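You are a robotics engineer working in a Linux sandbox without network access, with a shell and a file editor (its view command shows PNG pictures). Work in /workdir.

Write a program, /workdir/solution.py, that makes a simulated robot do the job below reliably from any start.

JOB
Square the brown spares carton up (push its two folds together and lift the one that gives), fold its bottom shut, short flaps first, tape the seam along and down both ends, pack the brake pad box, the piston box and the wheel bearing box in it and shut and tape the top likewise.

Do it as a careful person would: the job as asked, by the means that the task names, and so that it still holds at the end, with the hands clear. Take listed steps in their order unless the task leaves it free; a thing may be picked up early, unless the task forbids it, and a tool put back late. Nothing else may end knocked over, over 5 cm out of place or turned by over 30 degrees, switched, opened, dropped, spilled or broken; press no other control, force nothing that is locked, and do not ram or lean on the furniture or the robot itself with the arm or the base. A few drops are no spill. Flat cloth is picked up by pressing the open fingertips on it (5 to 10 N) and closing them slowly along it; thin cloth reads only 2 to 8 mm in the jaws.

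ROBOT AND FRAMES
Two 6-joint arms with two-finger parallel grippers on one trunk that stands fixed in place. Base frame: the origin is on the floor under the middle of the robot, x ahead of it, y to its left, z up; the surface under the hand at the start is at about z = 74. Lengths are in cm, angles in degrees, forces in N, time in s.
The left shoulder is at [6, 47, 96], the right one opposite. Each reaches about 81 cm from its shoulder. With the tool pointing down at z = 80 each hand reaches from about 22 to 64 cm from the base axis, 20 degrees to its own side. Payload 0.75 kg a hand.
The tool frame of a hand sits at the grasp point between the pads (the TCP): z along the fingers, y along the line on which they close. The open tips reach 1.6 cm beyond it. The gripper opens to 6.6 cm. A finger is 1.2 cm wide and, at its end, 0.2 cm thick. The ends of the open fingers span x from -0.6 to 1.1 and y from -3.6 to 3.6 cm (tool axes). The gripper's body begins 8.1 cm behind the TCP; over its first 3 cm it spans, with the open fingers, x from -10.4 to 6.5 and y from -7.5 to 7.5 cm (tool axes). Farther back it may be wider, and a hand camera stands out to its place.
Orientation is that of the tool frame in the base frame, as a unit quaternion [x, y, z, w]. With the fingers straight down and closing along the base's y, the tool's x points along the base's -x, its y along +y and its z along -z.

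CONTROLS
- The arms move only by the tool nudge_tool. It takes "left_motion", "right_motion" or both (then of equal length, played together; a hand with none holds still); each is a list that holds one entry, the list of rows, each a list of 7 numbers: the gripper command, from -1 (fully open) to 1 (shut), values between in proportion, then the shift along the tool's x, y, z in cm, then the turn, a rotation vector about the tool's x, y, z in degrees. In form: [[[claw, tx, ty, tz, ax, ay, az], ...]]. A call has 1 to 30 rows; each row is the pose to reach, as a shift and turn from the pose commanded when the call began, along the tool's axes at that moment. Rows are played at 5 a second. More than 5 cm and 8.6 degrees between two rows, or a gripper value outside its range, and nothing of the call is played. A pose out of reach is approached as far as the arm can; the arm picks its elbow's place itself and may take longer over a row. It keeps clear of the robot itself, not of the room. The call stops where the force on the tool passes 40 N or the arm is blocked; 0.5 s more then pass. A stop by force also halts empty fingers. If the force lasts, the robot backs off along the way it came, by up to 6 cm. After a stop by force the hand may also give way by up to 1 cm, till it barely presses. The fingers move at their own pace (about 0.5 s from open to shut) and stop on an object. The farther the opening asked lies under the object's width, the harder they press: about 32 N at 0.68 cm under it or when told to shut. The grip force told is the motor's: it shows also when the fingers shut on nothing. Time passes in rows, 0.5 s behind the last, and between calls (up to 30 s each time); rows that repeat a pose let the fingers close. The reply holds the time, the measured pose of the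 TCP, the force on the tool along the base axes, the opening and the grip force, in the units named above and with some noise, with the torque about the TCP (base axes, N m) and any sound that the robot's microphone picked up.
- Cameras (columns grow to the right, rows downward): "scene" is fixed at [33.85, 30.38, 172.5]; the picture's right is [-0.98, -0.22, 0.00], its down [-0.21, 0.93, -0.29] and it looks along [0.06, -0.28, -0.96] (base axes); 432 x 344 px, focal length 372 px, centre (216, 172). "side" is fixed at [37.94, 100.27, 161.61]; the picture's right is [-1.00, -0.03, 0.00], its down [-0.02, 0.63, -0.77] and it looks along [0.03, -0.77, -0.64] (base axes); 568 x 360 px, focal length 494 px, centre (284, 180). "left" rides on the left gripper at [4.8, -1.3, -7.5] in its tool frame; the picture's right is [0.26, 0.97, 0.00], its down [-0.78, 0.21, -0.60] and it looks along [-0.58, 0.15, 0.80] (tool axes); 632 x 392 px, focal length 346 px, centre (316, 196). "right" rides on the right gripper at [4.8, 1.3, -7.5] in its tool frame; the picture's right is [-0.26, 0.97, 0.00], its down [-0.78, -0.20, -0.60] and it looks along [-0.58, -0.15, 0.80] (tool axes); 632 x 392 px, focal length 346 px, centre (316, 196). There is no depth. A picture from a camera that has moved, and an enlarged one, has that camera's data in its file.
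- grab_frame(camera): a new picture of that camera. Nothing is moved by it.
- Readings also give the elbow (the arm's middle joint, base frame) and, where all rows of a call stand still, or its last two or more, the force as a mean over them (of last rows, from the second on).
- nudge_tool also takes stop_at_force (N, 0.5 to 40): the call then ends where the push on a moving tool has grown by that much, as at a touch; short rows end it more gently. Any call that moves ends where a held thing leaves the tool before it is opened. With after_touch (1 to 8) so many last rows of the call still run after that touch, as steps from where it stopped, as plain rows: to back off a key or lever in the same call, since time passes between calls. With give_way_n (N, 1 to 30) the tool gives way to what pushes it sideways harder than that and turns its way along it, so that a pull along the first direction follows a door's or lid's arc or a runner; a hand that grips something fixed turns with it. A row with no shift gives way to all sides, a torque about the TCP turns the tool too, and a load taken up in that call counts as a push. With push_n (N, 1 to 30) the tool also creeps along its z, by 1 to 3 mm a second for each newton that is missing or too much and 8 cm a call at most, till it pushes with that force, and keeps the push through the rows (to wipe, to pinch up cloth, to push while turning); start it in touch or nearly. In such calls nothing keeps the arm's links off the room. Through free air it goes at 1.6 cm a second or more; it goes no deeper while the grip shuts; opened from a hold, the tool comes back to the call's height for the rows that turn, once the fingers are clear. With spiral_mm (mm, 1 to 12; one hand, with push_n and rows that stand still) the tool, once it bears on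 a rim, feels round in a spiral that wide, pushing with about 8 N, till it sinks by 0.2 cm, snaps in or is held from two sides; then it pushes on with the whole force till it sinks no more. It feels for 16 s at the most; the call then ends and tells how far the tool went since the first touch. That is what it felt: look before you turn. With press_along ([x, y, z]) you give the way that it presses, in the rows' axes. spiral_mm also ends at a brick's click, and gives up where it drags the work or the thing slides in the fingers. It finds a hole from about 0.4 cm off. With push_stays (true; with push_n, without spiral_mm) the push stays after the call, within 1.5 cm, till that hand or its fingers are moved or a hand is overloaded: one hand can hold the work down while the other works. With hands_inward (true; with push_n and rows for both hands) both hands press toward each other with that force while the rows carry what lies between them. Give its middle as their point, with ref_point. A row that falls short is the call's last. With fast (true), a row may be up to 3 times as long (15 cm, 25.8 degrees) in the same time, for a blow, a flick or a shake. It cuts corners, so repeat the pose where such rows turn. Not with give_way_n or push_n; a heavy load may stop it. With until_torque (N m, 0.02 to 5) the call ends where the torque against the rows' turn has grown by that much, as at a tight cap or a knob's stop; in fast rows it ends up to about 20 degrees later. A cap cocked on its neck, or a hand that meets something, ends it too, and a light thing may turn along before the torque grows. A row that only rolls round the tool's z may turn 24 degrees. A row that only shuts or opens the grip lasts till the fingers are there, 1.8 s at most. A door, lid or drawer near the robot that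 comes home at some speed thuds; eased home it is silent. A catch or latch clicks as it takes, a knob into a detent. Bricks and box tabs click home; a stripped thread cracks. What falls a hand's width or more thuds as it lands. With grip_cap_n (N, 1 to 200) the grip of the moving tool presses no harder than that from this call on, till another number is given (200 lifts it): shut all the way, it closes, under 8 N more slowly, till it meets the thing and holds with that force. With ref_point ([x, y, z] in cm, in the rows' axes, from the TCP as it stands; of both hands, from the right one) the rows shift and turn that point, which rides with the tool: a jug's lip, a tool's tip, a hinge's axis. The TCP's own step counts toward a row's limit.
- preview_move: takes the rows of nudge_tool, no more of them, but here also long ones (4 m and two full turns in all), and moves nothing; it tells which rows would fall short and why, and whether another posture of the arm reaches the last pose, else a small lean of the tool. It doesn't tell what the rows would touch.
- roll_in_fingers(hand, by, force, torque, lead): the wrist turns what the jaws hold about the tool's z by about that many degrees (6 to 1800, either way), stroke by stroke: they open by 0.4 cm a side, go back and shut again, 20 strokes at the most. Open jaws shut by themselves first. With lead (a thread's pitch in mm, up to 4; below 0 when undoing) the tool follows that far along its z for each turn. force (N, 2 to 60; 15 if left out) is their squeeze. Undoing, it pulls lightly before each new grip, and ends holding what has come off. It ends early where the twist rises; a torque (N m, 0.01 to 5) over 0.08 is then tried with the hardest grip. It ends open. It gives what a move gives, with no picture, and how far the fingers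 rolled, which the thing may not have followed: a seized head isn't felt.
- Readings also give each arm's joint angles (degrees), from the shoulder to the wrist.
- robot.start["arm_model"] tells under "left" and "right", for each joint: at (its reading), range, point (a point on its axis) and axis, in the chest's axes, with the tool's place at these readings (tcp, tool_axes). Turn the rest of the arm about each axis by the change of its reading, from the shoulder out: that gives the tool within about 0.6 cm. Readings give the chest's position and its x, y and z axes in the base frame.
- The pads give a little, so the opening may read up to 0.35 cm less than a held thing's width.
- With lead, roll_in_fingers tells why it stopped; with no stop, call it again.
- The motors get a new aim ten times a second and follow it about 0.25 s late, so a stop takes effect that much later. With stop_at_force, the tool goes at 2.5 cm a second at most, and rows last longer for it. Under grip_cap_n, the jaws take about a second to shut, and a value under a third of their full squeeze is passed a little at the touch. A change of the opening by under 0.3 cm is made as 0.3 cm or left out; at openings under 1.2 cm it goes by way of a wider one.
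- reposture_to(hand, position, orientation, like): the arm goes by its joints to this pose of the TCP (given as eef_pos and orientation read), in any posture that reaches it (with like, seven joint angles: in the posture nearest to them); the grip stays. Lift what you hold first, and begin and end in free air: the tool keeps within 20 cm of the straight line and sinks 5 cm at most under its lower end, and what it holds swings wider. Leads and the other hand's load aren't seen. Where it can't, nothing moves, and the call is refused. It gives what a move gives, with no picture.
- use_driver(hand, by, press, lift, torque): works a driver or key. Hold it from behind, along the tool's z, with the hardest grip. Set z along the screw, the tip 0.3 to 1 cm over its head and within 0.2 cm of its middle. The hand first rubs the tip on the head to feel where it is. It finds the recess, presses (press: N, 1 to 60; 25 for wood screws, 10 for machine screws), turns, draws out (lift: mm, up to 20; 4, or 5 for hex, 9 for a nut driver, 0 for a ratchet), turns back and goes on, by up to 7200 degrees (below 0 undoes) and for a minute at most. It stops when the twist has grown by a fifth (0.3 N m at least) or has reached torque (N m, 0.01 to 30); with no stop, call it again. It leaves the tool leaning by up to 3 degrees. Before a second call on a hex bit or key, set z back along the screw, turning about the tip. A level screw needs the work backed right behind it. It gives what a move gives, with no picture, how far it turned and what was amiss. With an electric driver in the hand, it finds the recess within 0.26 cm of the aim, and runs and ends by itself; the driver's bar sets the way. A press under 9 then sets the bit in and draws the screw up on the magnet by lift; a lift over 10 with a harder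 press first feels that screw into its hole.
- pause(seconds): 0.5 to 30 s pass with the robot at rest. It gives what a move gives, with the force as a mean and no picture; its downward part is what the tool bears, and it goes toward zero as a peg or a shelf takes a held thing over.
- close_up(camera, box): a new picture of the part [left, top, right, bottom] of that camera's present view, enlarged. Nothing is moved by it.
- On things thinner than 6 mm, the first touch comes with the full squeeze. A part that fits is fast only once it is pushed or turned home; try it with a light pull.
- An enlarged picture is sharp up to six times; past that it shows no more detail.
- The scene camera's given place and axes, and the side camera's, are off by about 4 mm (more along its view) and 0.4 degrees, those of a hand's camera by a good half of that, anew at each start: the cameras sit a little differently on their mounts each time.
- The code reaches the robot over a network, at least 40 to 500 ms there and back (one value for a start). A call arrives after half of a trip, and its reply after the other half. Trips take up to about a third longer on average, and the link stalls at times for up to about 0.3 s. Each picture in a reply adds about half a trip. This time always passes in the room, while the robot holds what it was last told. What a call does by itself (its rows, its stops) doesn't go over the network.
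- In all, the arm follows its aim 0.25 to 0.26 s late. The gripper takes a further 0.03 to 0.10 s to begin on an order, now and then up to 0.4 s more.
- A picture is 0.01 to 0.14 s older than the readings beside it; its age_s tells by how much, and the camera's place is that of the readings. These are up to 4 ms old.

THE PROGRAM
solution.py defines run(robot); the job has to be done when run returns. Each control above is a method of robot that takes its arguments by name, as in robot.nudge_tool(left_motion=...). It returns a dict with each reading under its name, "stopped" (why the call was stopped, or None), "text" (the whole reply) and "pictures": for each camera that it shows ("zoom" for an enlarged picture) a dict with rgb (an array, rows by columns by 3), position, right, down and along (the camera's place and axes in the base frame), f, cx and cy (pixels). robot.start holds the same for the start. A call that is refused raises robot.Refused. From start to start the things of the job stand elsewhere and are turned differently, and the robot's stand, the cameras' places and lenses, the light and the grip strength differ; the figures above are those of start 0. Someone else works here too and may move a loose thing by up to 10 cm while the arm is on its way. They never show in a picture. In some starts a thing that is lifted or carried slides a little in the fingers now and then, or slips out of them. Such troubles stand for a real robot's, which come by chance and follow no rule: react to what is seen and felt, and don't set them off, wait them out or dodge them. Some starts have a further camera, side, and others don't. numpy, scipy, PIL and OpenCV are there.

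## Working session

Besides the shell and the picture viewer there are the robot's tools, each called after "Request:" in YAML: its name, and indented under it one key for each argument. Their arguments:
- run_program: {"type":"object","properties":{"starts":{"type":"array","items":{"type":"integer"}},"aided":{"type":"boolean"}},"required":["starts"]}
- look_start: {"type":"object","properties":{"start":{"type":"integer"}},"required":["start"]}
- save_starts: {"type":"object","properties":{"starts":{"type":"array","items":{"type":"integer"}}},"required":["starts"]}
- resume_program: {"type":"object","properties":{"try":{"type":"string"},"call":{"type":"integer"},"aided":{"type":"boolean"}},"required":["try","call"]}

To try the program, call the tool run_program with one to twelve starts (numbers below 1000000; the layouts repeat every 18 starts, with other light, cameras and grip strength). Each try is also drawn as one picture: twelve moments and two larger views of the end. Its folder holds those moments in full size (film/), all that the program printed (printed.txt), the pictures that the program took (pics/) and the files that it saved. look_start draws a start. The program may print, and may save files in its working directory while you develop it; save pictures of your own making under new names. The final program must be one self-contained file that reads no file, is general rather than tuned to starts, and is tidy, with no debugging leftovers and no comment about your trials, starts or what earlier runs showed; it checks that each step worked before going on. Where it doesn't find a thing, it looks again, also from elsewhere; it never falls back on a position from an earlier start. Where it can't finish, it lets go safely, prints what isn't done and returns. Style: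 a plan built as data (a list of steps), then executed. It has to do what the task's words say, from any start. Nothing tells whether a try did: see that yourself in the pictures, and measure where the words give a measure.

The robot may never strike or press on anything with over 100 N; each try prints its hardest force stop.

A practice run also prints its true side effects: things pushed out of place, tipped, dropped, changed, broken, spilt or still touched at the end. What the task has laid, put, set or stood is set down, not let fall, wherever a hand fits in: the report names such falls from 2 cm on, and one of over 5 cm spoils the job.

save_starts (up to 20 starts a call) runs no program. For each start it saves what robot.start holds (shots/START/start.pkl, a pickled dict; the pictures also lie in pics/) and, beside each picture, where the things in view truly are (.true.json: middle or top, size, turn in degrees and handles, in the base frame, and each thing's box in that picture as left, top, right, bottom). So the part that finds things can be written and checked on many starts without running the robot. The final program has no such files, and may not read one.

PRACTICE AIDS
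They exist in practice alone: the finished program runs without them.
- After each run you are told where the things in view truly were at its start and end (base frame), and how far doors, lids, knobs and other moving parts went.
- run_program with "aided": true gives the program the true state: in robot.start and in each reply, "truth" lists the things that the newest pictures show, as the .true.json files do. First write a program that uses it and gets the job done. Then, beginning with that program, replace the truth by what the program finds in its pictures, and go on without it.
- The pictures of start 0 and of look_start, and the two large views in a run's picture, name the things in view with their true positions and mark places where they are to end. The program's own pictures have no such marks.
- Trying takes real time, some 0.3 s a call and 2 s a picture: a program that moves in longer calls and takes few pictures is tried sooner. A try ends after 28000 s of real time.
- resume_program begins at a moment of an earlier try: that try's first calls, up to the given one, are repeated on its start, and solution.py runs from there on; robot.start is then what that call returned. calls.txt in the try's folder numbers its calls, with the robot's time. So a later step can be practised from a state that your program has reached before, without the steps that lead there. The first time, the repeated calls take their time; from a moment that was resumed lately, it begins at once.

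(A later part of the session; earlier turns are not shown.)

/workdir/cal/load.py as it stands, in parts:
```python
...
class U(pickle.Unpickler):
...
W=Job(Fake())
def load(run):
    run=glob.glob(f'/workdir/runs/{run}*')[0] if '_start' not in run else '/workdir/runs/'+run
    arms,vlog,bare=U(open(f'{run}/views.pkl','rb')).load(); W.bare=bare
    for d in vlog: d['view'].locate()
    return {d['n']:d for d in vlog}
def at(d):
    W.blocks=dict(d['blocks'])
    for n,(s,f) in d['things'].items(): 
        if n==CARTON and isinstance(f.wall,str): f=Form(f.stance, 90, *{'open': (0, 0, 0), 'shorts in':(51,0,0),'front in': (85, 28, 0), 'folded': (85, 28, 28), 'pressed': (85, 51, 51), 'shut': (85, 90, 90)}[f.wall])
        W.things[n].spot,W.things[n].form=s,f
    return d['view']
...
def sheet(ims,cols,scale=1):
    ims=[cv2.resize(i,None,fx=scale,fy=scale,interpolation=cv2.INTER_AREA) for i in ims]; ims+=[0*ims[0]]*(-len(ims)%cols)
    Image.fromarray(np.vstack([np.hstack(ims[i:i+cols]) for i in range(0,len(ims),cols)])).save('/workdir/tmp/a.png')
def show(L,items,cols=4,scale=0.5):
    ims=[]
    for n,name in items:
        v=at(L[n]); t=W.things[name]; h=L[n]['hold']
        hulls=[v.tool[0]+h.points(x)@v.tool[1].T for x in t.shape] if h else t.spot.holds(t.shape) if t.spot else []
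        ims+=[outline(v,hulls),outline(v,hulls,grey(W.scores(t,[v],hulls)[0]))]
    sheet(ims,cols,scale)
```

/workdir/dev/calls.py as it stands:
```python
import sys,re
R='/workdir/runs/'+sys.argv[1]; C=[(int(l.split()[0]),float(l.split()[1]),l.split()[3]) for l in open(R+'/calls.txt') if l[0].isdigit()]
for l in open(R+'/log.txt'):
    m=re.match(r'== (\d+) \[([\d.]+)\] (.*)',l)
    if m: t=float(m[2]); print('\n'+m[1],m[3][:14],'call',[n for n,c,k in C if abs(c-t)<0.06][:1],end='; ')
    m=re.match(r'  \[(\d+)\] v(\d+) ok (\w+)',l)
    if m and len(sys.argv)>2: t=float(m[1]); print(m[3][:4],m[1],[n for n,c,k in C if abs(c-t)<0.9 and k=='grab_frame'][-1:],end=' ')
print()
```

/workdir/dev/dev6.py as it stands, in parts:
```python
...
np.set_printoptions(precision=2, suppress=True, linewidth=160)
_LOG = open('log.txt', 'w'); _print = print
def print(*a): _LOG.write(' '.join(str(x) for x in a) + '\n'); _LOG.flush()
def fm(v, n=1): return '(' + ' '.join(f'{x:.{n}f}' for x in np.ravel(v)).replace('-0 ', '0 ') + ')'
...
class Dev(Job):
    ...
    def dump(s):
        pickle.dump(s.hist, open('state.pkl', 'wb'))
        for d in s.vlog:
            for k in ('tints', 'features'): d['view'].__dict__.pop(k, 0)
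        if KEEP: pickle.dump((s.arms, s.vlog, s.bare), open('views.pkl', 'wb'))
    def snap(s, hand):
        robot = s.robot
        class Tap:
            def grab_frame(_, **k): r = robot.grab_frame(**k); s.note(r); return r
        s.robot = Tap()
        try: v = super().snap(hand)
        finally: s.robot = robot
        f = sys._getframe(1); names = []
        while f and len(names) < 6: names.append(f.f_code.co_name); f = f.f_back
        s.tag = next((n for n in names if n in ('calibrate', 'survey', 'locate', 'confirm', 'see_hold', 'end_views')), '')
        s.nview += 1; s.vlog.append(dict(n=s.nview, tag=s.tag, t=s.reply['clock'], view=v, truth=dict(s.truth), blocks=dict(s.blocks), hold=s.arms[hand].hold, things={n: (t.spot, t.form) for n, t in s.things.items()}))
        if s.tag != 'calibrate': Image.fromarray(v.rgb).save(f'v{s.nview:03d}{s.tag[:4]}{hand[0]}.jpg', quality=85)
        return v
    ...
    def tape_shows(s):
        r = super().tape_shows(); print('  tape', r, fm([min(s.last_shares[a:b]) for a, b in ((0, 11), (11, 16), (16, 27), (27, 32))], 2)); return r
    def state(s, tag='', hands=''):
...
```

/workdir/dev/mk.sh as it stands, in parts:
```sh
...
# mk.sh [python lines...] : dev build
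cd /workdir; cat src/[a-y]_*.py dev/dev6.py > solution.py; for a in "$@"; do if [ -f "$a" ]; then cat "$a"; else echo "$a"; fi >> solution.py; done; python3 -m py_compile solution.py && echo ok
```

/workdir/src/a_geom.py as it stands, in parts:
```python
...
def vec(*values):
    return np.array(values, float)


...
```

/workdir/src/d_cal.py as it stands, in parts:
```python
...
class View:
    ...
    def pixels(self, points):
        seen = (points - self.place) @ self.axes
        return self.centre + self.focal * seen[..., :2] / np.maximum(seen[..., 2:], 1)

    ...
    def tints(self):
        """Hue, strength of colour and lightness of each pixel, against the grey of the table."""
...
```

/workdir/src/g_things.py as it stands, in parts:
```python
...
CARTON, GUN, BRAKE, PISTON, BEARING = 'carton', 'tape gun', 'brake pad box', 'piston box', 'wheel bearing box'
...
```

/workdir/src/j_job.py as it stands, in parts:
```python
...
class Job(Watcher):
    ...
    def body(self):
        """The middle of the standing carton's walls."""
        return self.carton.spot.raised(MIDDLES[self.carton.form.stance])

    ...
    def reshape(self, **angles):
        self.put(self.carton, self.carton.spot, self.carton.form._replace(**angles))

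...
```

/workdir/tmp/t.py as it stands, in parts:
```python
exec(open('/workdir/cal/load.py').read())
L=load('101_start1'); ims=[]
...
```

```bash
cd /workdir && for s in 9 11 1 16; do echo "--- $s"; sed -n '/^== 5/,$p' runs/115_start$s/log.txt | grep -v 'rule out' | cut -c1-230 | sed 's/W(90) b(90 90 90 90)//' | head -34; done
```

```text
--- 9
== 5 [596.5] tape its bottom
  [613] v56 confirm carton 0/146208 err(-0.30 0.16 -0.62)
  [640] v58 ok carton (90 85 28 28) (39.9 -15.8 -100.2) err(-0.24 0.01 -0.20) mis 0.002 firm 1819 next (90 85 28 51) -817 W(90) b(84 84 29 29) t(0 0 1 1)
  [660] v60 confirm carton 347/113365 err(-0.24 0.01 -0.20)
  [665.5] pressed  C(40.2 -16.0 86.6) y-100  t(0 0 1 1) |l e(0.1 0.0 0.5) F(0 4 12) |r e(0.1 0.2 0.3) F(1 1 11)
  [679] v62 ok carton (90 85 90 90) (40.8 -16.0 -100.7) err(-0.21 0.07 -0.69) mis 0.033 firm 1459 next (90 85 28 90) -43  t(0 0 -6 8)
  [679.0] shut C(41.0 -16.1 86.6) y-100  t(0 0 -6 8) |l e(-0.2 -0.1 0.3) F(-2 2 28)
  [685] v63 confirm tape g 679/37654 err(-0.32 -0.04 -0.20)
  [694] v64 hold tape g (-0.8 0.3 -7.2 -0.1) mis 0.097 w 2.16 err(-0.0 -0.0 -0.6) piv 87.8 true 86.5
  [697] v65 hold tape g (-0.2 0.7 8.1 -0.3) mis 0.173 w 2.16 err(-0.0 -0.1 -0.3) piv 113.9 true 117.6
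  [707] v66 hold tape g (-0.0 0.2 -0.2 0.2) mis 0.128 w 2.16 err(0.4 0.1 0.0) piv 113.6 true 117.6
  [710.5] wall roller(-13.5 -0.8 -5.2) slant 16 C(41.0 -16.1 86.6) y-100  t(0 0 -6 8) |l e(-0.1 -0.1 0.3) F(-2 1 27) |r e(0.0 0.1 0.0) F(-4 -7 -7)
   >> 716.3 ['heard=rip']
  [716.3] stick roller(-12.0 -1.0 -5.0) slant 15 C(41.0 -16.1 86.6) y-100  t(0 0 -6 8) |l e(-0.1 -0.1 0.3) F(-1 1 27) |r e(0.1 0.5 -0.2) F(-3 1 -9)
   >> 720.8 ['heard=rip, rip']
  [720.8] up roller(-12.0 -0.5 -1.3) slant 23 C(41.0 -16.2 86.6) y-100  t(0 0 -6 8) |l e(-0.1 -0.1 0.3) F(-2 2 27) |r e(0.5 -0.0 0.4) F(6 12 -1)
  [728.8] edge roller(-8.9 -0.4 0.9) slant 23 C(41.0 -16.2 86.6) y-100  t(0 0 -6 8) |l e(-0.1 -0.1 0.3) F(-1 2 27) |r e(0.4 -0.0 0.1) F(4 6 3)
   >> 732.2 ['heard=rip']
   >> 738.9 ['heard=rip, rip']
   >> 742.3 ['heard=snap']
  [742.3] top roller(8.5 1.2 0.9) slant 33 C(40.5 -16.1 86.6) y-100  t(0 0 -1 8) |l e(-0.1 -0.0 0.4) F(-2 2 22) |r e(0.7 -0.3 0.1) F(3 2 6)
Trouble at "tape its bottom": the tape does not come off the roll
  [755] v67 hold tape g (0.1 0.2 -3.1 -0.4) mis 0.176 w 2.16 err(0.1 -0.1 -0.1) piv 110.6 true 115.1
  [796] v71 ok carton (90 85 90 90) (40.3 -16.1 -100.7) err(-0.20 0.04 0.31) mis 0.015 firm 2812 next (90 85 90 51) -1242  t(0 0 -1 1)
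  tape False (0.98 2.08 0.94 0.97)
  [801] v72 ok tape g  (34.7 -65.5 -1.1) err(-0.22 -0.00 -0.10) mis 0.033 firm 563
  [818] v74 confirm carton 98/89017 err(-0.20 0.04 0.31)
  [823.2] pressed  C(41.0 -16.2 86.6) y-101  t(0 0 -4 5) |l e(0.2 0.0 0.5) F(0 -1 11) |r e(0.3 -0.1 0.2) F(-2 -5 16)
  [837] v76 ok carton (90 85 90 90) (41.1 -16.1 -100.6) err(-0.16 0.14 0.36) mis 0.032 firm 1505 next (90 85 28 90) -32  t(0 0 -6 7)
  [836.9] shut C(41.2 -16.2 86.6) y-101  t(0 0 -6 7) |l e(-0.4 -0.4 0.3) F(-2 1 27)
  [841] v77 confirm tape g 702/37763 err(-0.22 -0.00 -0.10)
  [850] v78 hold tape g (-0.9 0.4 0.4 -0.3) mis 0.051 w 2.16 err(-0.1 -0.1 -0.5) piv 95.4 true 94.9
  [853] v79 hold tape g (-0.1 0.3 -5.4 -0.1) mis 0.042 w 2.16 err(-0.2 -0.1 -0.4) piv 102.6 true 102.1
  [855] v80 hold tape g (0.1 0.1 -5.1 -0.0) mis 0.059 w 2.16 err(0.0 -0.1 -0.3) piv 102.9 true 105.8
--- 11
== 5 [456.8] tape its bottom
  [474] v53 confirm carton 0/142763 err(-0.23 0.04 0.22)
  [501] v55 ok carton (90 85 28 28) (39.7 -16.2 -99.6) err(-0.29 -0.21 0.36) mis 0.017 firm 867 next (90 85 51 28) -490 W(90) b(84 84 29 29) t(0 0 1 0)
  [513] v57 confirm carton 349/116238 err(-0.29 -0.21 0.36)
  [518.1] pressed  C(40.2 -16.2 86.6) y-101  t(0 0 0 1) |l e(0.3 -0.0 0.7) F(-1 2 13) |r e(0.0 -0.0 -0.0) F(1 -3 12)
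  [531] v59 ok carton (90 85 90 90) (41.0 -16.1 -100.7) err(-0.29 0.28 0.32) mis 0.010 firm 1507 next (90 85 28 90) 13  t(0 0 -6 9)
  [531.1] shut C(41.2 -16.4 86.6) y-101  t(0 0 -6 9) |l e(0.0 -0.2 0.5) F(0 -1 28)
  [535] v60 confirm tape g 418/34378 err(-0.42 0.16 -0.50)
  [544] v61 hold tape g (-0.8 1.3 12.7 -0.4) mis 0.068 w 2.17 err(0.1 0.1 -0.0) piv 107.7 true 108.9
  [553] v62 hold tape g (0.0 0.3 -0.2 0.1) mis 0.106 w 2.2 err(0.4 -0.0 0.5) piv 107.6 true 108.8
  [558.3] wall roller(-13.1 -0.1 -5.0) slant 14 C(41.2 -16.4 86.6) y-101  t(0 0 -6 9) |l e(0.0 -0.2 0.5) F(-1 0 27) |r e(0.0 -0.0 -0.0) F(-2 -3 -5)
   >> 564.2 ['heard=rip']
  [564.2] stick roller(-12.0 -0.3 -4.7) slant 15 C(41.2 -16.4 86.6) y-101  t(0 0 -5 9) |l e(0.0 -0.2 0.5) F(0 0 27) |r e(-0.1 0.1 -0.3) F(0 6 -5)
   >> 568.6 ['heard=rip, rip']
  [568.6] up roller(-12.0 0.1 -1.0) slant 23 C(41.2 -16.4 86.6) y-101  t(0 0 -5 9) |l e(0.0 -0.2 0.5) F(-3 0 27) |r e(0.2 -0.3 0.2) F(9 13 0)
  [576.3] edge roller(-8.3 0.3 0.9) slant 22 C(41.2 -16.4 86.6) y-101  t(0 0 -5 9) |l e(0.0 -0.2 0.5) F(-1 1 26) |r e(0.3 -0.4 -0.1) F(6 5 4)
   >> 579.9 ['heard=rip']
   >> 586.5 ['heard=snap']
  [589.8] top roller(8.8 1.3 0.9) slant 33 C(40.5 -16.3 86.6) y-101  t(0 0 1 9) |l e(0.1 -0.2 0.7) F(-3 5 21) |r e(0.2 -0.9 -0.4) F(3 2 6)
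Trouble at "tape its bottom": the tape does not come off the roll
  [599] v63 hold tape g (-0.8 0.5 17.3 0.0) mis 0.160 w 2.17 err(-0.4 0.1 0.3) piv 124.9 true 124.4
   >> 606.0 ['stopped in row 20 (right hand)=the force on the tool passed its limit at 40 N (the readings are from after the stop); the commanded pose is now the measured one', 'STOPPED stopped in row 20 (right hand): the force on
  [615] v65 ok carton (90 85 90 90) (39.3 -17.6 -97.3) err(-0.34 -0.43 0.74) mis 0.033 firm 843 next (90 85 90 51) -53  t(0 0 1 1)
CRASH Traceback (most recent call last):
  File "solution.py", line 1869, in run
    try: main(b)
         ~~~~^^^
  File "solution.py", line 1863, in main
    if not carry_out(b, step): print('GAVE UP'); break
           ~~~~~~~~~^^^^^^^^^
  File "solution.py", line 1739, in carry_out
    step.action(job)
    ~~~~~~~~~~~^^^^^
  File "solution.py", line 1421, in tape
--- 1
== 5 [534.2] tape its bottom
  [552] v51 confirm carton 0/145712 err(0.28 0.31 0.02)
  [582] v53 ok carton (90 85 28 28) (39.8 -15.9 -99.2) err(0.40 0.27 0.83) mis 0.001 firm 1662 next (90 85 28 51) -675 W(90) b(84 84 29 29) t(0 0 1 0)
  [601] v55 confirm carton 740/113109 err(0.40 0.27 0.83)
  [606.5] pressed  C(39.5 -16.4 86.6) y-101  t(0 0 1 0) |l e(0.4 0.1 0.4) F(0 1 11) |r e(0.1 -0.1 0.3) F(2 0 13)
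  [620] v57 ok carton (90 85 90 90) (41.2 -16.2 -100.7) err(0.38 0.49 0.35) mis 0.017 firm 1541 next (90 85 28 90) -68  t(0 0 -6 10)
  [620.4] shut C(40.8 -16.6 86.5) y-101  t(0 0 -6 10) |l e(0.4 -0.0 0.2) F(-2 2 26)
  [626] v58 confirm tape g 666/36997 err(0.67 0.32 0.37)
  [634] v59 hold tape g (-0.8 0.1 3.0 0.4) mis 0.044 w 2.18 err(-0.3 0.5 -0.3) piv 98.0 true 99.9
  [637] v60 hold tape g (-0.2 -0.1 -4.9 0.4) mis 0.044 w 2.18 err(-0.4 0.4 -0.3) piv 103.1 true 103.8
  [639] v61 hold tape g (0.0 0.2 -2.6 0.5) mis 0.134 w 2.18 err(-0.3 0.4 -0.1) piv 105.4 true 108.3
  [649] v62 hold tape g (-0.1 0.2 0.1 0.1) mis 0.121 w 2.18 err(0.1 0.4 0.2) piv 105.5 true 108.7
  [655.0] wall roller(-13.5 -0.3 -5.5) slant 15 C(40.8 -16.6 86.5) y-101  t(0 0 -6 10) |l e(0.4 -0.1 0.2) F(-1 1 27) |r e(0.1 -0.0 -0.0) F(8 10 0)
   >> 660.9 ['heard=rip']
  [660.9] stick roller(-12.0 -0.8 -5.3) slant 15 C(40.8 -16.6 86.5) y-101  t(0 0 -6 10) |l e(0.4 -0.1 0.2) F(-1 1 26) |r e(-0.0 0.3 -0.3) F(-4 1 -10)
   >> 665.7 ['heard=rip, rip']
  [665.7] up roller(-11.8 -0.5 -1.6) slant 23 C(40.8 -16.6 86.5) y-101  t(0 0 -6 10) |l e(0.4 -0.1 0.2) F(-2 2 26) |r e(0.2 -0.2 0.1) F(8 13 1)
   >> 672.6 ['heard=rip']
  [673.6] edge roller(-9.3 -0.4 1.0) slant 25 C(40.8 -16.6 86.5) y-101  t(0 0 -6 10) |l e(0.4 -0.1 0.2) F(-2 2 26) |r e(0.2 0.1 0.2) F(2 3 2)
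   >> 684.2 ['heard=rip, rip, rip, rip']
   >> 687.7 ['heard=rip, rip']
  [687.7] top roller(7.7 -0.0 0.9) slant 35 C(40.5 -16.6 86.6) y-100  t(0 0 -1 10) |l e(0.2 -0.1 0.3) F(-1 4 21) |r e(0.4 -0.0 0.1) F(1 2 12)
   >> 697.6 ['heard=rip']
  [701.5] off roller(14.4 -0.3 -2.9) slant 50 C(40.5 -16.6 86.6) y-100  t(0 0 -1 7) |l e(0.2 -0.1 0.4) F(-1 0 28) |r e(-0.1 -0.0 -0.8) F(0 0 -3)
   >> 707.5 ['heard=rip']
  [707.5] over roller(11.9 -1.2 -1.8) slant 54 C(40.4 -16.6 86.6) y-100  t(0 0 0 7) |l e(0.2 -0.1 0.4) F(0 0 27) |r e(-0.1 -0.3 -0.4) F(3 -8 -4)
   >> 710.2 ['heard=rip, rip']
  [710.2] down54 roller(12.1 -1.3 -4.6) slant 53 C(40.3 -16.6 86.6) y-100  t(0 0 0 7) |l e(0.2 -0.1 0.4) F(0 0 26) |r e(-0.2 -0.3 -0.3) F(-2 -7 -1)
  [712.5] down50 roller(12.0 -0.9 -5.5) slant 49 C(40.3 -16.6 86.6) y-100  t(0 0 0 7) |l e(0.2 -0.1 0.4) F(-1 -1 26) |r e(0.1 -0.4 -0.1) F(0 -8 -4)
  [714.8] down44 roller(12.0 -0.9 -5.7) slant 44 C(40.3 -16.6 86.6) y-100  t(0 0 0 7) |l e(0.2 -0.1 0.4) F(0 1 27) |r e(0.2 -0.6 -0.3) F(-2 -8 -7)
   >> 717.1 ['heard=snap']
  [717.1] down38 roller(12.2 -0.8 -5.6) slant 38 C(40.5 -16.6 86.6) y-100  t(0 0 -1 7) |l e(0.2 -0.1 0.4) F(0 -1 27) |r e(0.1 -0.9 -0.2) F(-2 -10 -4)
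  [727] v63 hold tape g (0.1 0.1 1.4 0.4) mis 0.187 w 2.18 err(-0.3 0.4 -0.1) piv 106.9 true 110.6
  [769] v67 ok carton (90 85 90 90) (40.0 -16.2 -100.1) err(0.33 0.35 -0.13) mis 0.008 firm 2185 next (90 85 0 90) -554  t(0 0 1 2)
--- 16
== 5 [455.9] tape its bottom
  [474] v51 confirm carton 0/142423 err(0.41 -0.14 0.18)
  [501] v53 ok carton (90 85 28 28) (39.9 -16.0 -98.9) err(0.51 -0.14 0.13) mis 0.004 firm 1694 next (90 51 28 28) -657 W(90) b(84 84 28 28) t(0 0 1 0)
  [513] v55 confirm carton 5/103484 err(0.51 -0.14 0.13)
  [517.7] pressed  C(39.5 -16.0 86.6) y-100  t(0 0 1 0) |l e(0.4 0.1 0.4) F(0 0 13) |r e(0.0 -0.2 0.2) F(-1 -2 12)
  [531] v57 ok carton (90 85 90 90) (40.4 -16.1 -100.5) err(0.37 0.03 -0.46) mis 0.002 firm 1691 next (90 85 28 90) -111  t(0 0 -3 4)
  [531.0] shut C(40.0 -16.1 86.6) y-100  t(0 0 -3 4) |l e(-0.6 -0.4 0.4) F(-4 5 26)
  [537] v58 confirm tape g 93/36676 err(0.26 -0.03 -0.70)
  [546] v59 hold tape g (-0.7 0.8 13.7 0.2) mis 0.043 w 2.18 err(-0.1 -0.0 -0.3) piv 108.7 true 111.0
  [555] v60 hold tape g (-0.2 0.1 3.7 0.4) mis 0.133 w 2.19 err(-0.3 0.2 0.1) piv 112.3 true 110.9
  [560.5] wall roller(-13.1 1.2 -5.5) slant 15 C(40.2 -16.1 86.6) y-100  t(0 0 -4 5) |l e(-0.4 -0.5 0.3) F(-2 2 27) |r e(0.1 -0.0 -0.0) F(6 10 -1)
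  [566.2] stick roller(-12.1 0.5 -5.4) slant 16 C(40.2 -16.1 86.6) y-100  t(0 0 -4 5) |l e(-0.4 -0.5 0.3) F(-1 0 26) |r e(-0.2 0.4 -0.3) F(-2 3 -8)
   >> 570.5 ['heard=rip, rip']
  [570.5] up roller(-11.9 1.0 -1.6) slant 23 C(40.2 -16.1 86.6) y-100  t(0 0 -4 5) |l e(-0.4 -0.5 0.3) F(-2 1 27) |r e(0.1 -0.1 0.2) F(6 12 -1)
   >> 577.2 ['heard=rip']
  [578.2] edge roller(-9.0 0.8 0.9) slant 24 C(40.2 -16.1 86.6) y-100  t(0 0 -4 6) |l e(-0.4 -0.5 0.3) F(-2 1 26) |r e(0.1 -0.1 0.3) F(4 5 6)
   >> 588.0 ['heard=rip, rip, rip, rip']
   >> 591.4 ['heard=rip, rip']
  [591.4] top roller(7.9 0.5 0.8) slant 35 C(40.0 -16.1 86.6) y-100  t(0 0 -3 6) |l e(0.4 0.1 0.3) F(-1 2 23) |r e(0.2 0.2 0.2) F(1 2 12)
   >> 601.4 ['heard=rip']
  [605.1] off roller(14.4 0.9 -2.8) slant 50 C(40.0 -16.1 86.6) y-100  t(0 0 -3 4) |l e(0.2 0.1 0.4) F(0 1 27) |r e(-0.1 -0.1 -0.3) F(1 0 -2)
   >> 610.8 ['heard=rip']
  [610.8] over roller(11.9 -0.0 -2.2) slant 53 C(39.7 -16.1 86.6) y-100  t(0 0 0 2) |l e(0.2 0.1 0.4) F(0 0 28) |r e(-0.0 -0.4 -0.6) F(3 -8 -4)
   >> 613.1 ['heard=rip, rip']
  [613.1] down54 roller(11.9 -0.1 -4.7) slant 53 C(39.7 -16.1 86.6) y-100  t(0 0 0 2) |l e(0.2 0.1 0.4) F(0 1 27) |r e(-0.1 -0.3 -0.2) F(-1 -6 -1)
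  [615.4] down50 roller(11.8 0.3 -5.9) slant 49 C(39.7 -16.1 86.6) y-100  t(0 0 0 2) |l e(0.2 0.1 0.4) F(0 -1 28) |r e(0.3 -0.5 -0.2) F(-1 -7 -5)
  [617.5] down44 roller(12.1 0.0 -6.1) slant 43 C(39.7 -16.0 86.6) y-100  t(0 0 0 1) |l e(0.2 0.1 0.4) F(0 1 28) |r e(0.1 -0.5 -0.4) F(0 -8 -6)
   >> 619.6 ['heard=snap']
  [619.6] down38 roller(12.1 -0.0 -5.9) slant 37 C(39.7 -16.1 86.6) y-100  t(0 0 -1 2) |l e(0.2 0.1 0.4) F(0 0 27) |r e(0.2 -0.7 -0.2) F(-2 -10 -3)
  [630] v61 hold tape g (-0.6 0.3 13.2 0.4) mis 0.135 w 2.18 err(-0.8 -0.0 -0.3) piv 125.5 true 123.7
   >> 631.2 ["right hand out of reach, approached as far as the arm can=row 4 (row 4: the arm can't take that pose from this posture; short by 1.2 cm and 2.0 degrees)"]
Trouble at "tape its bottom": a move ended early: out of reach
  [633] v61 NO carton (90 85 90 90) (40.4 -16.1 -100.5) err(0.67 0.03 -0.46) mis 1.000 firm 0 next (90 85 51 51) 0  t(0 0 -1 2)
  [633] v61 NO carton (90 85 90 90) (40.4 -16.1 -100.5) err(0.67 0.03 -0.46) mis 1.000 firm 0 next (90 85 51 51) 0  t(0 0 -1 2)
```

```bash
cd /workdir && cp -r src old/src_115 && python3 - <<'E'
import re
p='dev/dev6.py'; s=open(p).read()
s=s.replace("""        for d in s.vlog:
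            for k in ('tints', 'features'): d['view'].__dict__.pop(k, 0)
        if KEEP: pickle.dump((s.arms, s.vlog, s.bare), open('views.pkl', 'wb'))
""","""        if KEEP: pickle.dump(dict(bare=s.bare), _VIEWS); _VIEWS.flush()
""")
s=s.replace("s.nview += 1; s.vlog.append(dict(n=s.nview, tag=s.tag, t=s.reply['clock'], view=v, truth=dict(s.truth), blocks=dict(s.blocks), hold=s.arms[hand].hold, things={n: (t.spot, t.form) for n, t in s.things.items()}))",
"s.nview += 1\n        if KEEP and s.tag != 'calibrate': pickle.dump(dict(n=s.nview, tag=s.tag, t=s.reply['clock'], view=v, truth=dict(s.truth), blocks=dict(s.blocks), hold=s.arms[hand].hold, things={n: (t.spot, t.form) for n, t in s.things.items()}), _VIEWS); _VIEWS.flush()")
s=s.replace("_LOG = open('log.txt', 'w');","_LOG = open('log.txt', 'w'); _VIEWS = open('views2.pkl', 'wb');")
s=s.replace("fm([min(s.last_shares[a:b]) for","fm([min(s.last_shares[a:b] or [0]) for")
open(p,'w').write(s)
p='cal/load.py'; s=open(p).read()
s=s.replace("""    arms,vlog,bare=U(open(f'{run}/views.pkl','rb')).load(); W.bare=bare
""","""    import os
    if os.path.exists(f'{run}/views.pkl'): arms,vlog,W.bare=U(open(f'{run}/views.pkl','rb')).load()
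    else:
        vlog=[]; f=open(f'{run}/views2.pkl','rb')
        while f.peek(1):
            d=U(f).load()
            if 'bare' in d: W.bare=d['bare']
            else: vlog.append(d)
""")
open(p,'w').write(s)
E
grep -n "types.ModuleType" dev/dev6.py; grep -h "tape \(True\|False\)" runs/115_start*/log.txt; grep -n "v6[4-7]\|v7[0-1]" runs/115_start1/log.txt | cut -c1-80; ls runs/115_start1/*end_* runs/115_start9/*end_*
cat > tmp/v.py <<'E'
exec(open('/workdir/cal/load.py').read())
L=load('115_start1'); ims=[]
for n in [n for n in L if L[n]['tag']=='end_views']:
    print(n,L[n]['view'].arm.name,L[n]['t'])
E
python3 tmp/v.py
```

```text
121:    import types; m = types.ModuleType(__name__); m.__dict__.update(globals()); sys.modules[__name__] = m
  tape False (0.97 1.88 1.72 1.95)
  tape False (1.15 1.90 1.88 1.98)
  tape False (1.06 1.89 1.56 1.97)
  tape False (1.20 1.91 1.68 1.98)
  tape False (1.23 1.92 1.54 1.97)
  tape True (1.69 1.85 2.23 2.17)
  tape True (2.14 1.82 2.27 2.13)
  tape True (1.53 1.87 2.50 1.88)
  tape True (1.92 2.04 2.49 1.73)
  tape True (1.35 1.80 2.33 2.03)
  tape True (2.15 1.92 2.37 2.01)
  tape True (1.63 1.89 2.31 2.18)
  tape True (1.87 2.01 2.03 1.97)
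  tape True (2.10 1.96 2.03 1.86)
  tape True (1.63 1.89 1.95 2.13)
  tape False (0.98 2.08 0.94 0.97)
  tape False (1.17 2.06 1.24 1.95)
  tape False (1.23 2.06 1.33 1.94)
  tape False (1.17 2.07 1.18 1.86)
78:  [769] v67 ok carton (90 85 90 90) (40.0 -16.2 -100.1) err(0.33 0.35 -0.13) 
83:  [808] v71 ok carton (90 85 90 90) (40.1 -16.1 -100.2) err(0.37 0.36 -0.25) 
runs/115_start1/v056end_r.jpg
runs/115_start1/v064end_l.jpg
runs/115_start1/v065end_r.jpg
runs/115_start1/v068end_l.jpg
runs/115_start1/v069end_r.jpg
runs/115_start1/v075end_r.jpg
runs/115_start1/v082end_l.jpg
runs/115_start1/v083end_r.jpg
runs/115_start1/v086end_l.jpg
runs/115_start1/v087end_r.jpg
runs/115_start1/v093end_r.jpg
runs/115_start1/v101end_l.jpg
runs/115_start1/v102end_r.jpg
runs/115_start9/v061end_r.jpg
runs/115_start9/v068end_l.jpg
runs/115_start9/v069end_r.jpg
runs/115_start9/v075end_r.jpg
runs/115_start9/v084end_l.jpg
runs/115_start9/v085end_r.jpg
runs/115_start9/v088end_l.jpg
runs/115_start9/v089end_r.jpg
runs/115_start9/v095end_r.jpg
runs/115_start9/v103end_l.jpg
runs/115_start9/v104end_r.jpg
56 right 614.2
64 left 746.6
65 right 751.5
68 left 784.8
69 right 791.0
75 right 843.8
82 left 974.9
83 right 979.9
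86 left 1013.0
87 right 1019.2
93 right 1071.7
101 left 1204.4
102 right 1209.4
```

```bash
cd /workdir && cat > tmp/v.py <<'E'
exec(open('/workdir/cal/load.py').read())
ims=[]
for run,ns,nb in (('115_start1',(64,65),68),('115_start9',(84,85),88)):
    L=load(run)
    for n in ns:
        at(L[nb]); v=L[n]['view']; body=W.body; img=v.rgb.copy()
        pts=vec(*[[body.at(-v.arm.side * along, across, up) for across in (-1.7, -0.9, 0.9, 1.7, -3.4, 3.4)] for along, up in [*np.linspace((0, 5.3), (10, 5.3), 11), *np.linspace((10.9, 4.3), (10.9, 0.6), 5)]])
        st=cv2.remap(cv2.blur(v.tints[1], (3, 3)), np.float32(v.pixels(pts)), None, cv2.INTER_LINEAR); print(st[[0,4,8,13]])
        for q in v.pixels(pts).reshape(-1,2): cv2.circle(img,tuple(int(x) for x in q),1,(0,0,255),-1)
        ims.append(img)
sheet(ims,2,1)
E
python3 tmp/v.py
```

```text
[[0.26 0.28 0.28 0.28 0.16 0.18]
 [0.21 0.21 0.22 0.25 0.16 0.18]
 [0.16 0.17 0.23 0.27 0.16 0.17]
 [0.49 0.48 0.49 0.49 0.25 0.25]]
[[0.41 0.42 0.41 0.41 0.17 0.19]
 [0.42 0.42 0.41 0.42 0.17 0.18]
 [0.41 0.41 0.42 0.42 0.17 0.18]
 [0.47 0.48 0.49 0.5  0.24 0.25]]
[[0.16 0.19 0.25 0.28 0.14 0.15]
 [0.17 0.2  0.27 0.31 0.13 0.15]
 [0.19 0.23 0.3  0.33 0.14 0.14]
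 [0.45 0.45 0.43 0.42 0.2  0.21]]
[[0.36 0.35 0.34 0.35 0.17 0.18]
 [0.35 0.36 0.37 0.38 0.16 0.18]
 [0.35 0.34 0.36 0.36 0.16 0.17]
 [0.49 0.48 0.47 0.48 0.24 0.24]]
```

View /workdir/tmp/a.png

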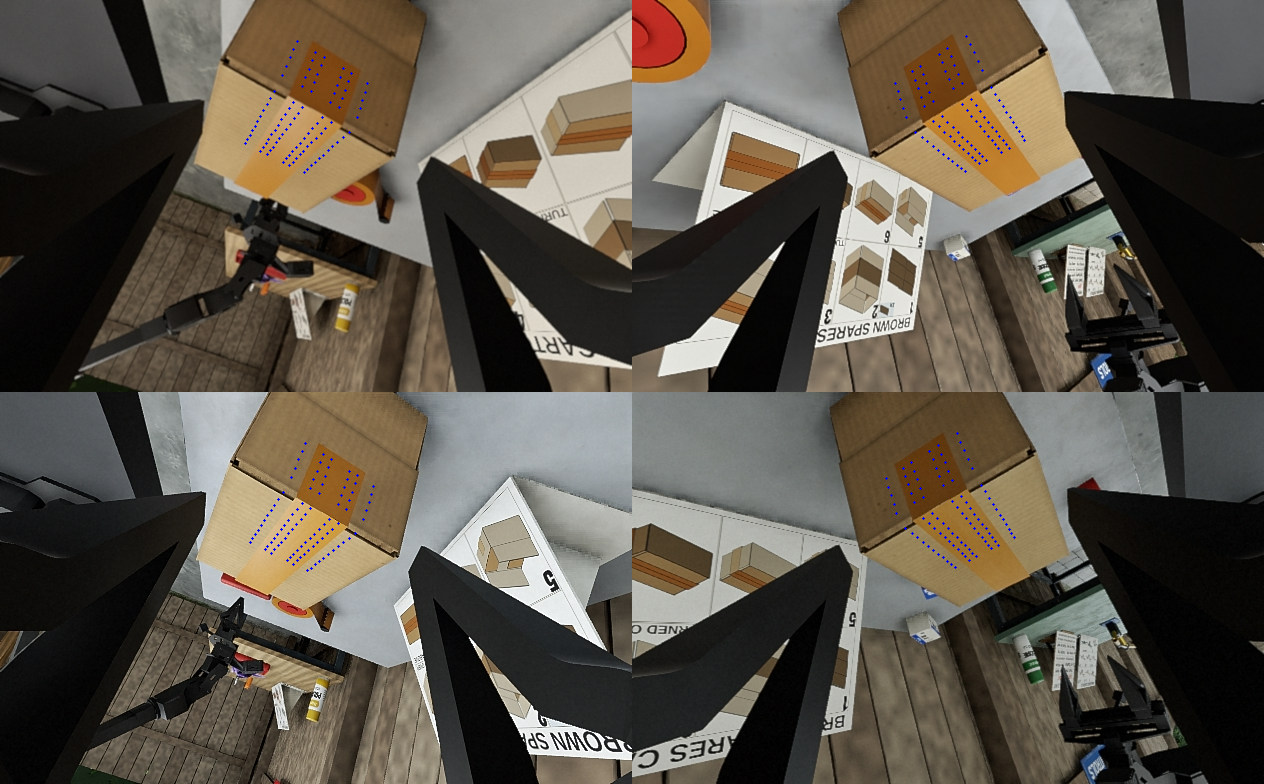

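```bash
cd /workdir && cat > tmp/v.py <<'E'
exec(open('/workdir/cal/load.py').read())
L=load('115_start14'); show(L,[(24,BRAKE),(83,BRAKE)],2,0.8)
E
python3 tmp/v.py; cp tmp/a.png tmp/b.png; sed -n '/^== 2/,$p' runs/115_start15/log.txt | cut -c1-330 | head -12; sed -n '20,27p' runs/115_start6/log.txt | cut -c1-200; grep -n -B3 -A1 "^9[0-9] \|^10[0-3] " runs/115_start15/calls.txt | head -20; ls runs/115_start15/film
```

```text
== 2 [116.1] square the carton up
  [127] v20 confirm piston 0/24540 err(-0.31 0.38 -0.06)
  [140] v21 hold piston (-0.4 0.1 -0.2 0.3) mis 0.005 w 5.25 err(0.0 0.5 -0.1)
  [152] v22 ok piston  (29.8 16.0 -1.0) err(-0.22 0.42 -0.04) mis 0.000 firm 81
  [160] v23 confirm brake  203/22184 err(-0.09 0.46 0.82)
  [172] v24 hold brake  (-0.3 0.0 -0.3 0.6) mis 0.022 w 4.88 err(0.1 0.7 -0.1)
  [182] v25 ok brake   (54.0 24.0 -0.4) err(-0.30 0.66 0.65) mis 0.000 firm 143
  [192] v27 confirm carton 62/148445 err(0.35 0.29 1.60)
   >> 196.3 ['stopped in row 13 (right hand)=the force on the tool passed its limit at 45 N (the readings are from after the stop); the commanded pose is now the measured one', 'STOPPED stopped in row 13 (right hand): the force on the tool passed its limit at 45 N (the readings are from after the stop); the commanded pose is now
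Trouble at "square the carton up": a move ended early: stopped in row 13 (right hand): the force on the tool passed its limit at 45 N (the readings are from after the stop); the commanded pose is now the measured one
  [212] v29 ok carton (2 0 0 0) (32.4 -21.2 -93.0) err(0.25 0.41 1.00) mis 0.003 firm 821 next (7 0 0 0) -518 W(2) b(0 0 0 0) t(0 0 0 0)
  [223] v31 confirm carton 51/147955 err(0.25 0.41 1.00)
  [261] v33 confirm carton 158/96062 err(-0.23 0.07 -0.80)
  [267.8] push  C(41.2 -9.4 74.7) y-90 W(2) b(0 0 0 0) t(0 0 0 0) |l e(-0.1 -0.8 0.6) F(-3 16 5) |r e(0.2 0.3 0.1) F(-1 -15 1)
  [270.8] give  C(41.2 -9.3 75.5) y-90 W(2) b(0 0 0 0) t(0 0 0 0) |l e(-0.0 -0.9 0.6) F(-1 16 6) |r e(0.5 0.2 0.3) F(4 -13 -4)
  [274.3] mid  C(41.0 -7.4 78.1) y-91 W(2) b(0 0 0 0) t(0 0 0 0) |l e(-0.3 -1.3 1.2) F(6 1 1) |r e(-0.1 0.6 0.3) F(1 -5 -3)
   >> 279.5 ['stopped in row 21 (right hand)=the arm was blocked (hand on something outside); the commanded pose is now the measured one', 'STOPPED stopped in row 21 (right hand): the arm was blocked 
Trouble at "square the carton up": a move ended early: stopped in row 21 (right hand): the arm was blocked (hand on something outside); the commanded pose is now the measured one
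  [297] v35 ok carton (2 0 0 0) (43.3 -5.7 -87.1) err(-0.28 0.28 -0.07) mis 0.008 firm 881 next (7 0 0 0) -2566 W(2) b(0 0 0 0) t(0 0 0 0)
  [308] v37 confirm carton 471/147360 err(-0.28 0.28 -0.07)
87-87 178.1 s nudge_tool
88-88 181.5 s nudge_tool
89-89 182.4 s nudge_tool
90:90 182.6 s grab_frame
91:91 185.8 s nudge_tool
92:92 190.0 s nudge_tool
93:93 191.1 s nudge_tool
94:94 192.0 s nudge_tool
95:95 192.1 s grab_frame
96:96 192.4 s grab_frame
97:97 196.3 s nudge_tool
98:98 198.4 s nudge_tool
99:99 199.7 s nudge_tool
100:100 201.8 s nudge_tool
101:101 203.1 s nudge_tool
102:102 207.0 s nudge_tool
103:103 207.9 s nudge_tool
104-104 208.1 s grab_frame
00_0s.png
01_22s.png
02_41s.png
03_54s.png
04_72s.png
05_95s.png
06_115s.png
07_140s.png
08_172s.png
09_192s.png
10_229s.png
11_265s.png
```

View /workdir/tmp/b.png

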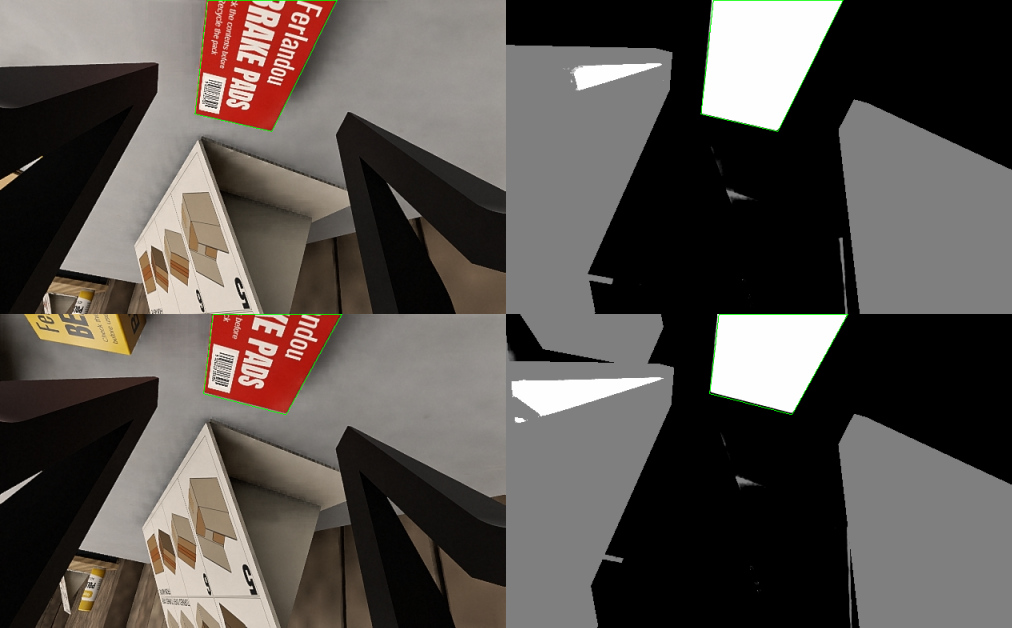

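View /workdir/runs/115_start15/film.png

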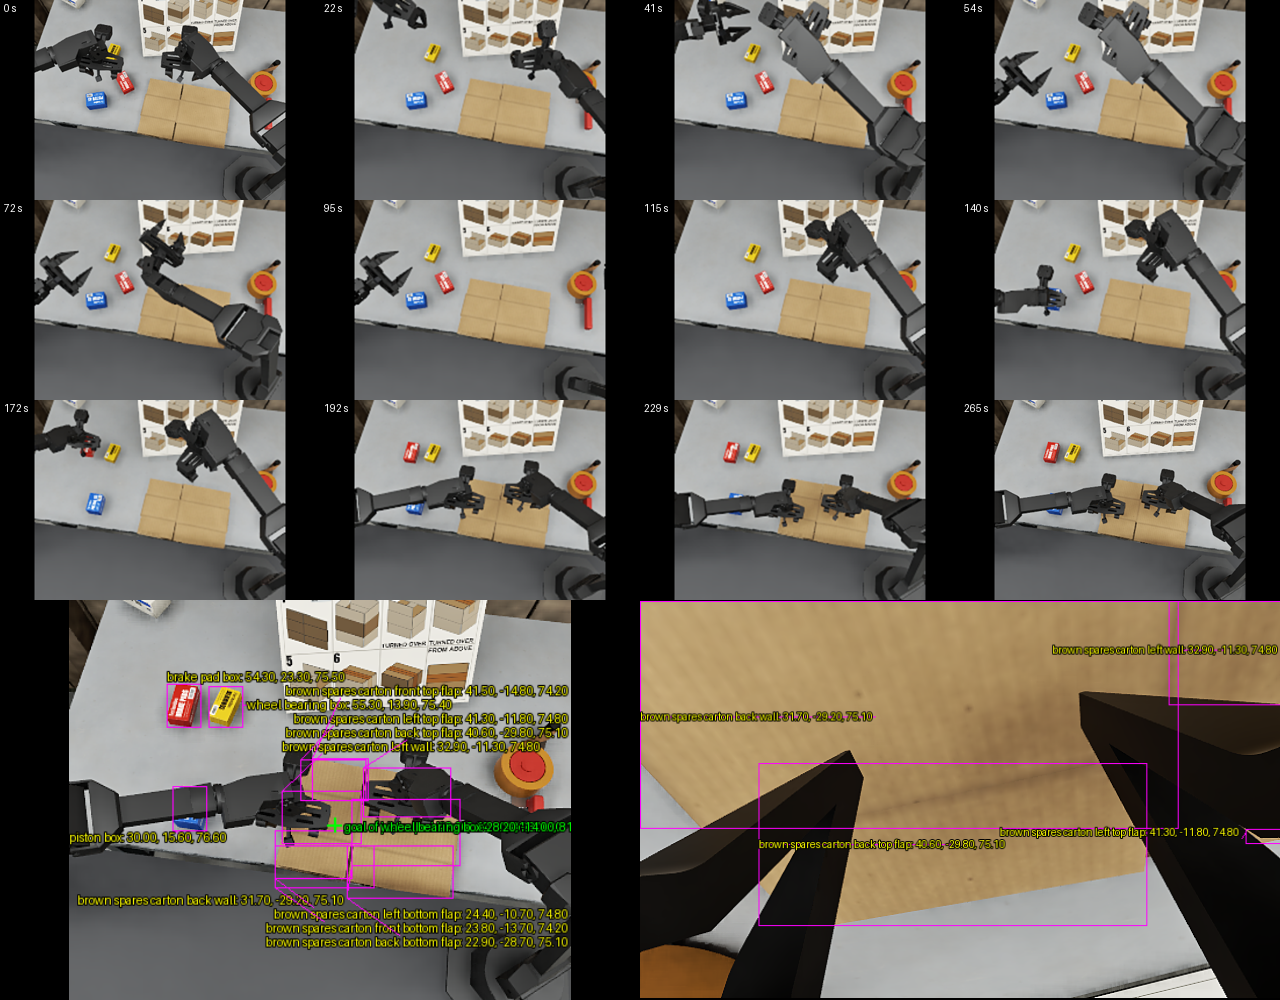

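```bash
cd /workdir && cat src/c_room.py; cat dev/mk.sh; cat dev/x4.py | head -20; python3 dev/calls.py 115_start15 | tail -12
```

```text
# --------------------------------------------------------------------------- keeping clear
Block = namedtuple('Block', 'middle axes half')
CORNERS = vec(*[(x, y, z) for x in (-1, 1) for y in (-1, 1) for z in (-1, 1)])
HAND_BALLS = vec(*[(0, y, -8.4, 2.3) for y in (-5.6, -2.8, 0, 2.8, 5.6)], (5, -1.5, -8, 1.8), (5, 1.5, -8, 1.8),
                 (-8.8, 0, -11.2, 3.2), (-5.5, 0, -11.5, 3), (0, 0, -12, 3.5), (0, 0, -16, 3.5), (0, 0, -20, 3.7))
FINGER_BALLS = vec((0.5, 0.1, 1.2, 0.55), (0.3, 0.4, -0.3, 1.0), (0.1, 0.9, -2.2, 1.6), (0, 1.3, -4.8, 2.4))
JOINT_COST = vec(1, 1, 0.8, 0.4, 0.5, 0.3)


def hulls_of(blocks, more=0):
    return [middle + CORNERS * (half + more) @ axes.T for middle, axes, half in blocks]


def claw_for(gap):
    return 1 - gap / 3.3


def balls_of(arm, q, claw):
    """Middles and radii of balls that cover the hand, what it holds and the forearm."""
    _, points, p, R = arm.links(q)
    finger = FINGER_BALLS + (0, 1.65 * (1 - claw), 0, 0)
    balls = np.vstack([finger, finger * (1, -1, 1, 1), HAND_BALLS, *([arm.hold.balls] if arm.hold else [])])
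    fore = points[2] + np.linspace(0, 0.85, 6)[:, None] * (points[3] - points[2])
    return np.vstack([p + balls[:, :3] @ R.T, fore]), np.r_[balls[:, 3], [3.6] * 6]


def between(these, those):
    """The gap between two sets of balls."""
    return (np.linalg.norm(these[0][:, None] - those[0], axis=2) - these[1][:, None] - those[1]).min()


class Mover(Rig):
    """Moves the arms round the things in the room."""

    def __init__(self, robot):
        super().__init__(robot)
        self.blocks = {'table': [Block(vec(50, 0, 44), np.eye(3), vec(80, 150, 30))],
                       'platform': [Block(vec(-3, 0, 63), np.eye(3), vec(22, 90, 20.5))]}
        self.dice = np.random.default_rng(0)

    def gauge(self, hand, skip=(), claw=None):
        """A function that tells how far an arm, at given joint angles, is from everything else."""
        arm, other = self.arms[hand], self.arms[OTHER[hand]]
        middle, axes, half = map(np.array, zip(*[block for name, blocks in self.blocks.items() if name not in skip
                                                 for block in blocks]))
        others = balls_of(other, other.aim, other.claw)

        def clearance(q):
            points, radii = balls_of(arm, q, arm.claw if claw is None else claw)
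            out = np.abs((points - middle[:, None]) @ axes) - half[:, None]
            gap = (np.linalg.norm(np.maximum(out, 0), axis=2) + np.minimum(out.max(2), 0) - radii).min()
            return gap if other.name in skip else min(gap, between((points, radii), others) - 1)
        return clearance

    def route(self, hand, goal, margin=2.0):
        """Joint angles to pass on a free way to the goal."""
        arm, clearance = self.arms[hand], self.gauge(hand)
        ends = [(q, clearance(q)) for q in (arm.aim, goal)]

        def free(q):
            need = min(margin, *(gap - 0.15 + 0.08 * np.abs((q - end) * JOINT_COST).max() for end, gap in ends))
            return clearance(q) > need

        def free_between(a, b):
            count = math.ceil(np.abs((b - a) * JOINT_COST).max() / 1.2) + 1
            return all(free(a + k / count * (b - a)) for k in self.dice.permutation(count))

        nodes = [arm.aim, goal]
        for q in (arm.aim, goal):
            p, R = arm.pose_of(q)
            for back, up in ((0, 5), (0, 12), (0, 22), (5, 0), (5, 10)):
                near = arm.nearest(p - back * R[:, 2] + up * Z, R, q)
                if near is not None and arm.room(near) > 3 and free(near):
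                    nodes.append(near)
        blocked, known = set(), set()
        for spread in (15, 25, 35, 50):
            for share in self.dice.random(60):
                q = arm.aim + share * (goal - arm.aim) + spread * self.dice.normal(size=6) - vec(0, 15, 0, 0, 0, 0)
                if arm.room(q) > 5 and arm.links(q)[1][3, 0] > 14 and free(q):
                    nodes.append(q)
            cost = 8 + np.linalg.norm((np.array(nodes)[:, None] - nodes) * JOINT_COST, axis=2)
            while True:
                for a, b in blocked:
                    cost[a, b] = cost[b, a] = 0
                before, path = dijkstra(cost, indices=0, return_predecessors=True)[1], [1]
                while path[-1] > 0:
                    path.append(before[path[-1]])
                if path[-1] < 0:
                    break
                for a, b in zip(path, path[1:]):
                    if (a, b) not in known:
                        (known if free_between(nodes[a], nodes[b]) else blocked).add((a, b))
                    if (a, b) in blocked:
                        break
                else:
                    return [nodes[k] for k in path[-2::-1]]
        raise NoRoom(f'no free way for the {hand} arm')

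    def travel(self, hand, goal, claw=None):
        """Takes an arm through free air to the given joint angles."""
        arm = self.arms[hand]
        arm.claw = arm.claw if claw is None else claw
        for _ in range(3):
            self.glide(hand, self.route(hand, goal), 3.0 if arm.hold else 5.0)
            if np.abs(arm.joints - goal).max() < 8:
                return
            self.resync(arm)
        raise Trouble(f'the {hand} arm did not reach its posture')

    def posture_for(self, hand, ways, skip=(), room=0):
        """The joint angles at the first waypoint from which the arm gets best through all of them."""
        arm, first, options = self.arms[hand], ways[0], []
        clearance = self.gauge(hand, (*skip, *HANDS), first.claw)
        for q in arm.postures(first.p - (0 if first.at is None else first.R @ first.at), first.R):
            try:
                path = np.array([q] + [row[0] for row in self.rows_through({hand: ways}, 2, 6, q)[hand]])
            except NoRoom:
                continue
            left, jump = min(map(arm.room, path)), np.abs(np.diff(path, axis=0)).max()
            if left > room and jump < 25 and min(map(clearance, path)) > -0.5:
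                options.append((np.abs((q - arm.aim) * JOINT_COST).sum() + 30 * (max(0, 12 - left) + max(0, jump - 12)), q))
        if not options:
            raise NoRoom(f'the {hand} arm has no room at {np.round(first.p)}')
        return min(options, key=lambda option: option[0])[1]

    def get_ready(self, paths, *skip):
        """Takes each hand to its first waypoint, in a posture that suits the rest."""
        goals = {hand: self.posture_for(hand, ways, skip) for hand, ways in paths.items()}
        self.make_way(*next(iter(goals.items())))
        for hand, ways in paths.items():
            self.travel(hand, goals[hand], ways[0].claw)
        self.settle(*paths)

    def make_way(self, hand, goal):
        """Draws the other hand back if it is idle and near the given joint angles of this one."""
        arm, other = self.arms[hand], self.arms[OTHER[hand]]
        if not other.force.any() and between(balls_of(arm, goal, OPEN), balls_of(other, other.aim, other.claw)) < 8:
            self.stand_back(other.name)

    def stand_back(self, hand):
        self.travel(hand, self.posture_for(hand, [Way(vec(32, 30 * SIDES[hand], 104), leaning(X, 15))]))
#!/bin/bash
# mk.sh [python lines...] : dev build
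cd /workdir; cat src/[a-y]_*.py dev/dev6.py > solution.py; for a in "$@"; do if [ -f "$a" ]; then cat "$a"; else echo "$a"; fi >> solution.py; done; python3 -m py_compile solution.py && echo ok
def _drag(self, goal):
    track, high = sliding_track(self.carton.spot, goal), 0
    come = [on_flat(track[0], 13), on_flat(track[0], 1), on_flat(track[0]), on_flat(track[0], 0, -8 * Z)]
    slide = [on_flat(spot, 0, 3.5 * unit(spot.middle - last.middle) - 8 * Z) for last, spot in zip(track, track[1:])]
    self.get_ready({'right': come + slide}, CARTON)
    self.move({'right': come[1:]}, speed=1.2, hold=2)
    a = self.arms['right']
    for w, sp in zip([None] + slide, track):
        if w: self.move({'right': [w]}, speed=1, spin=3)
        self.pic('scene'); p, R = a.pose
        self.state(fm([*sp.middle[:2], heading(sp.along)]) + f' hand {heading(R[:, 1]):.1f} tilt {fm(np.degrees(R[:2, 2]))} tipz {[round(a.point(vec(.5, y, 1.7))[2], 2).item() for y in (-3.4, 3.4)]}', 'r')
    self.zoom('scene', p, 20, 'z')
    raise SystemError
Dev.drag = _drag

0 calibrate the  call []; 
1 find the thing call [44]; 
2 square the car call [60]; 
```

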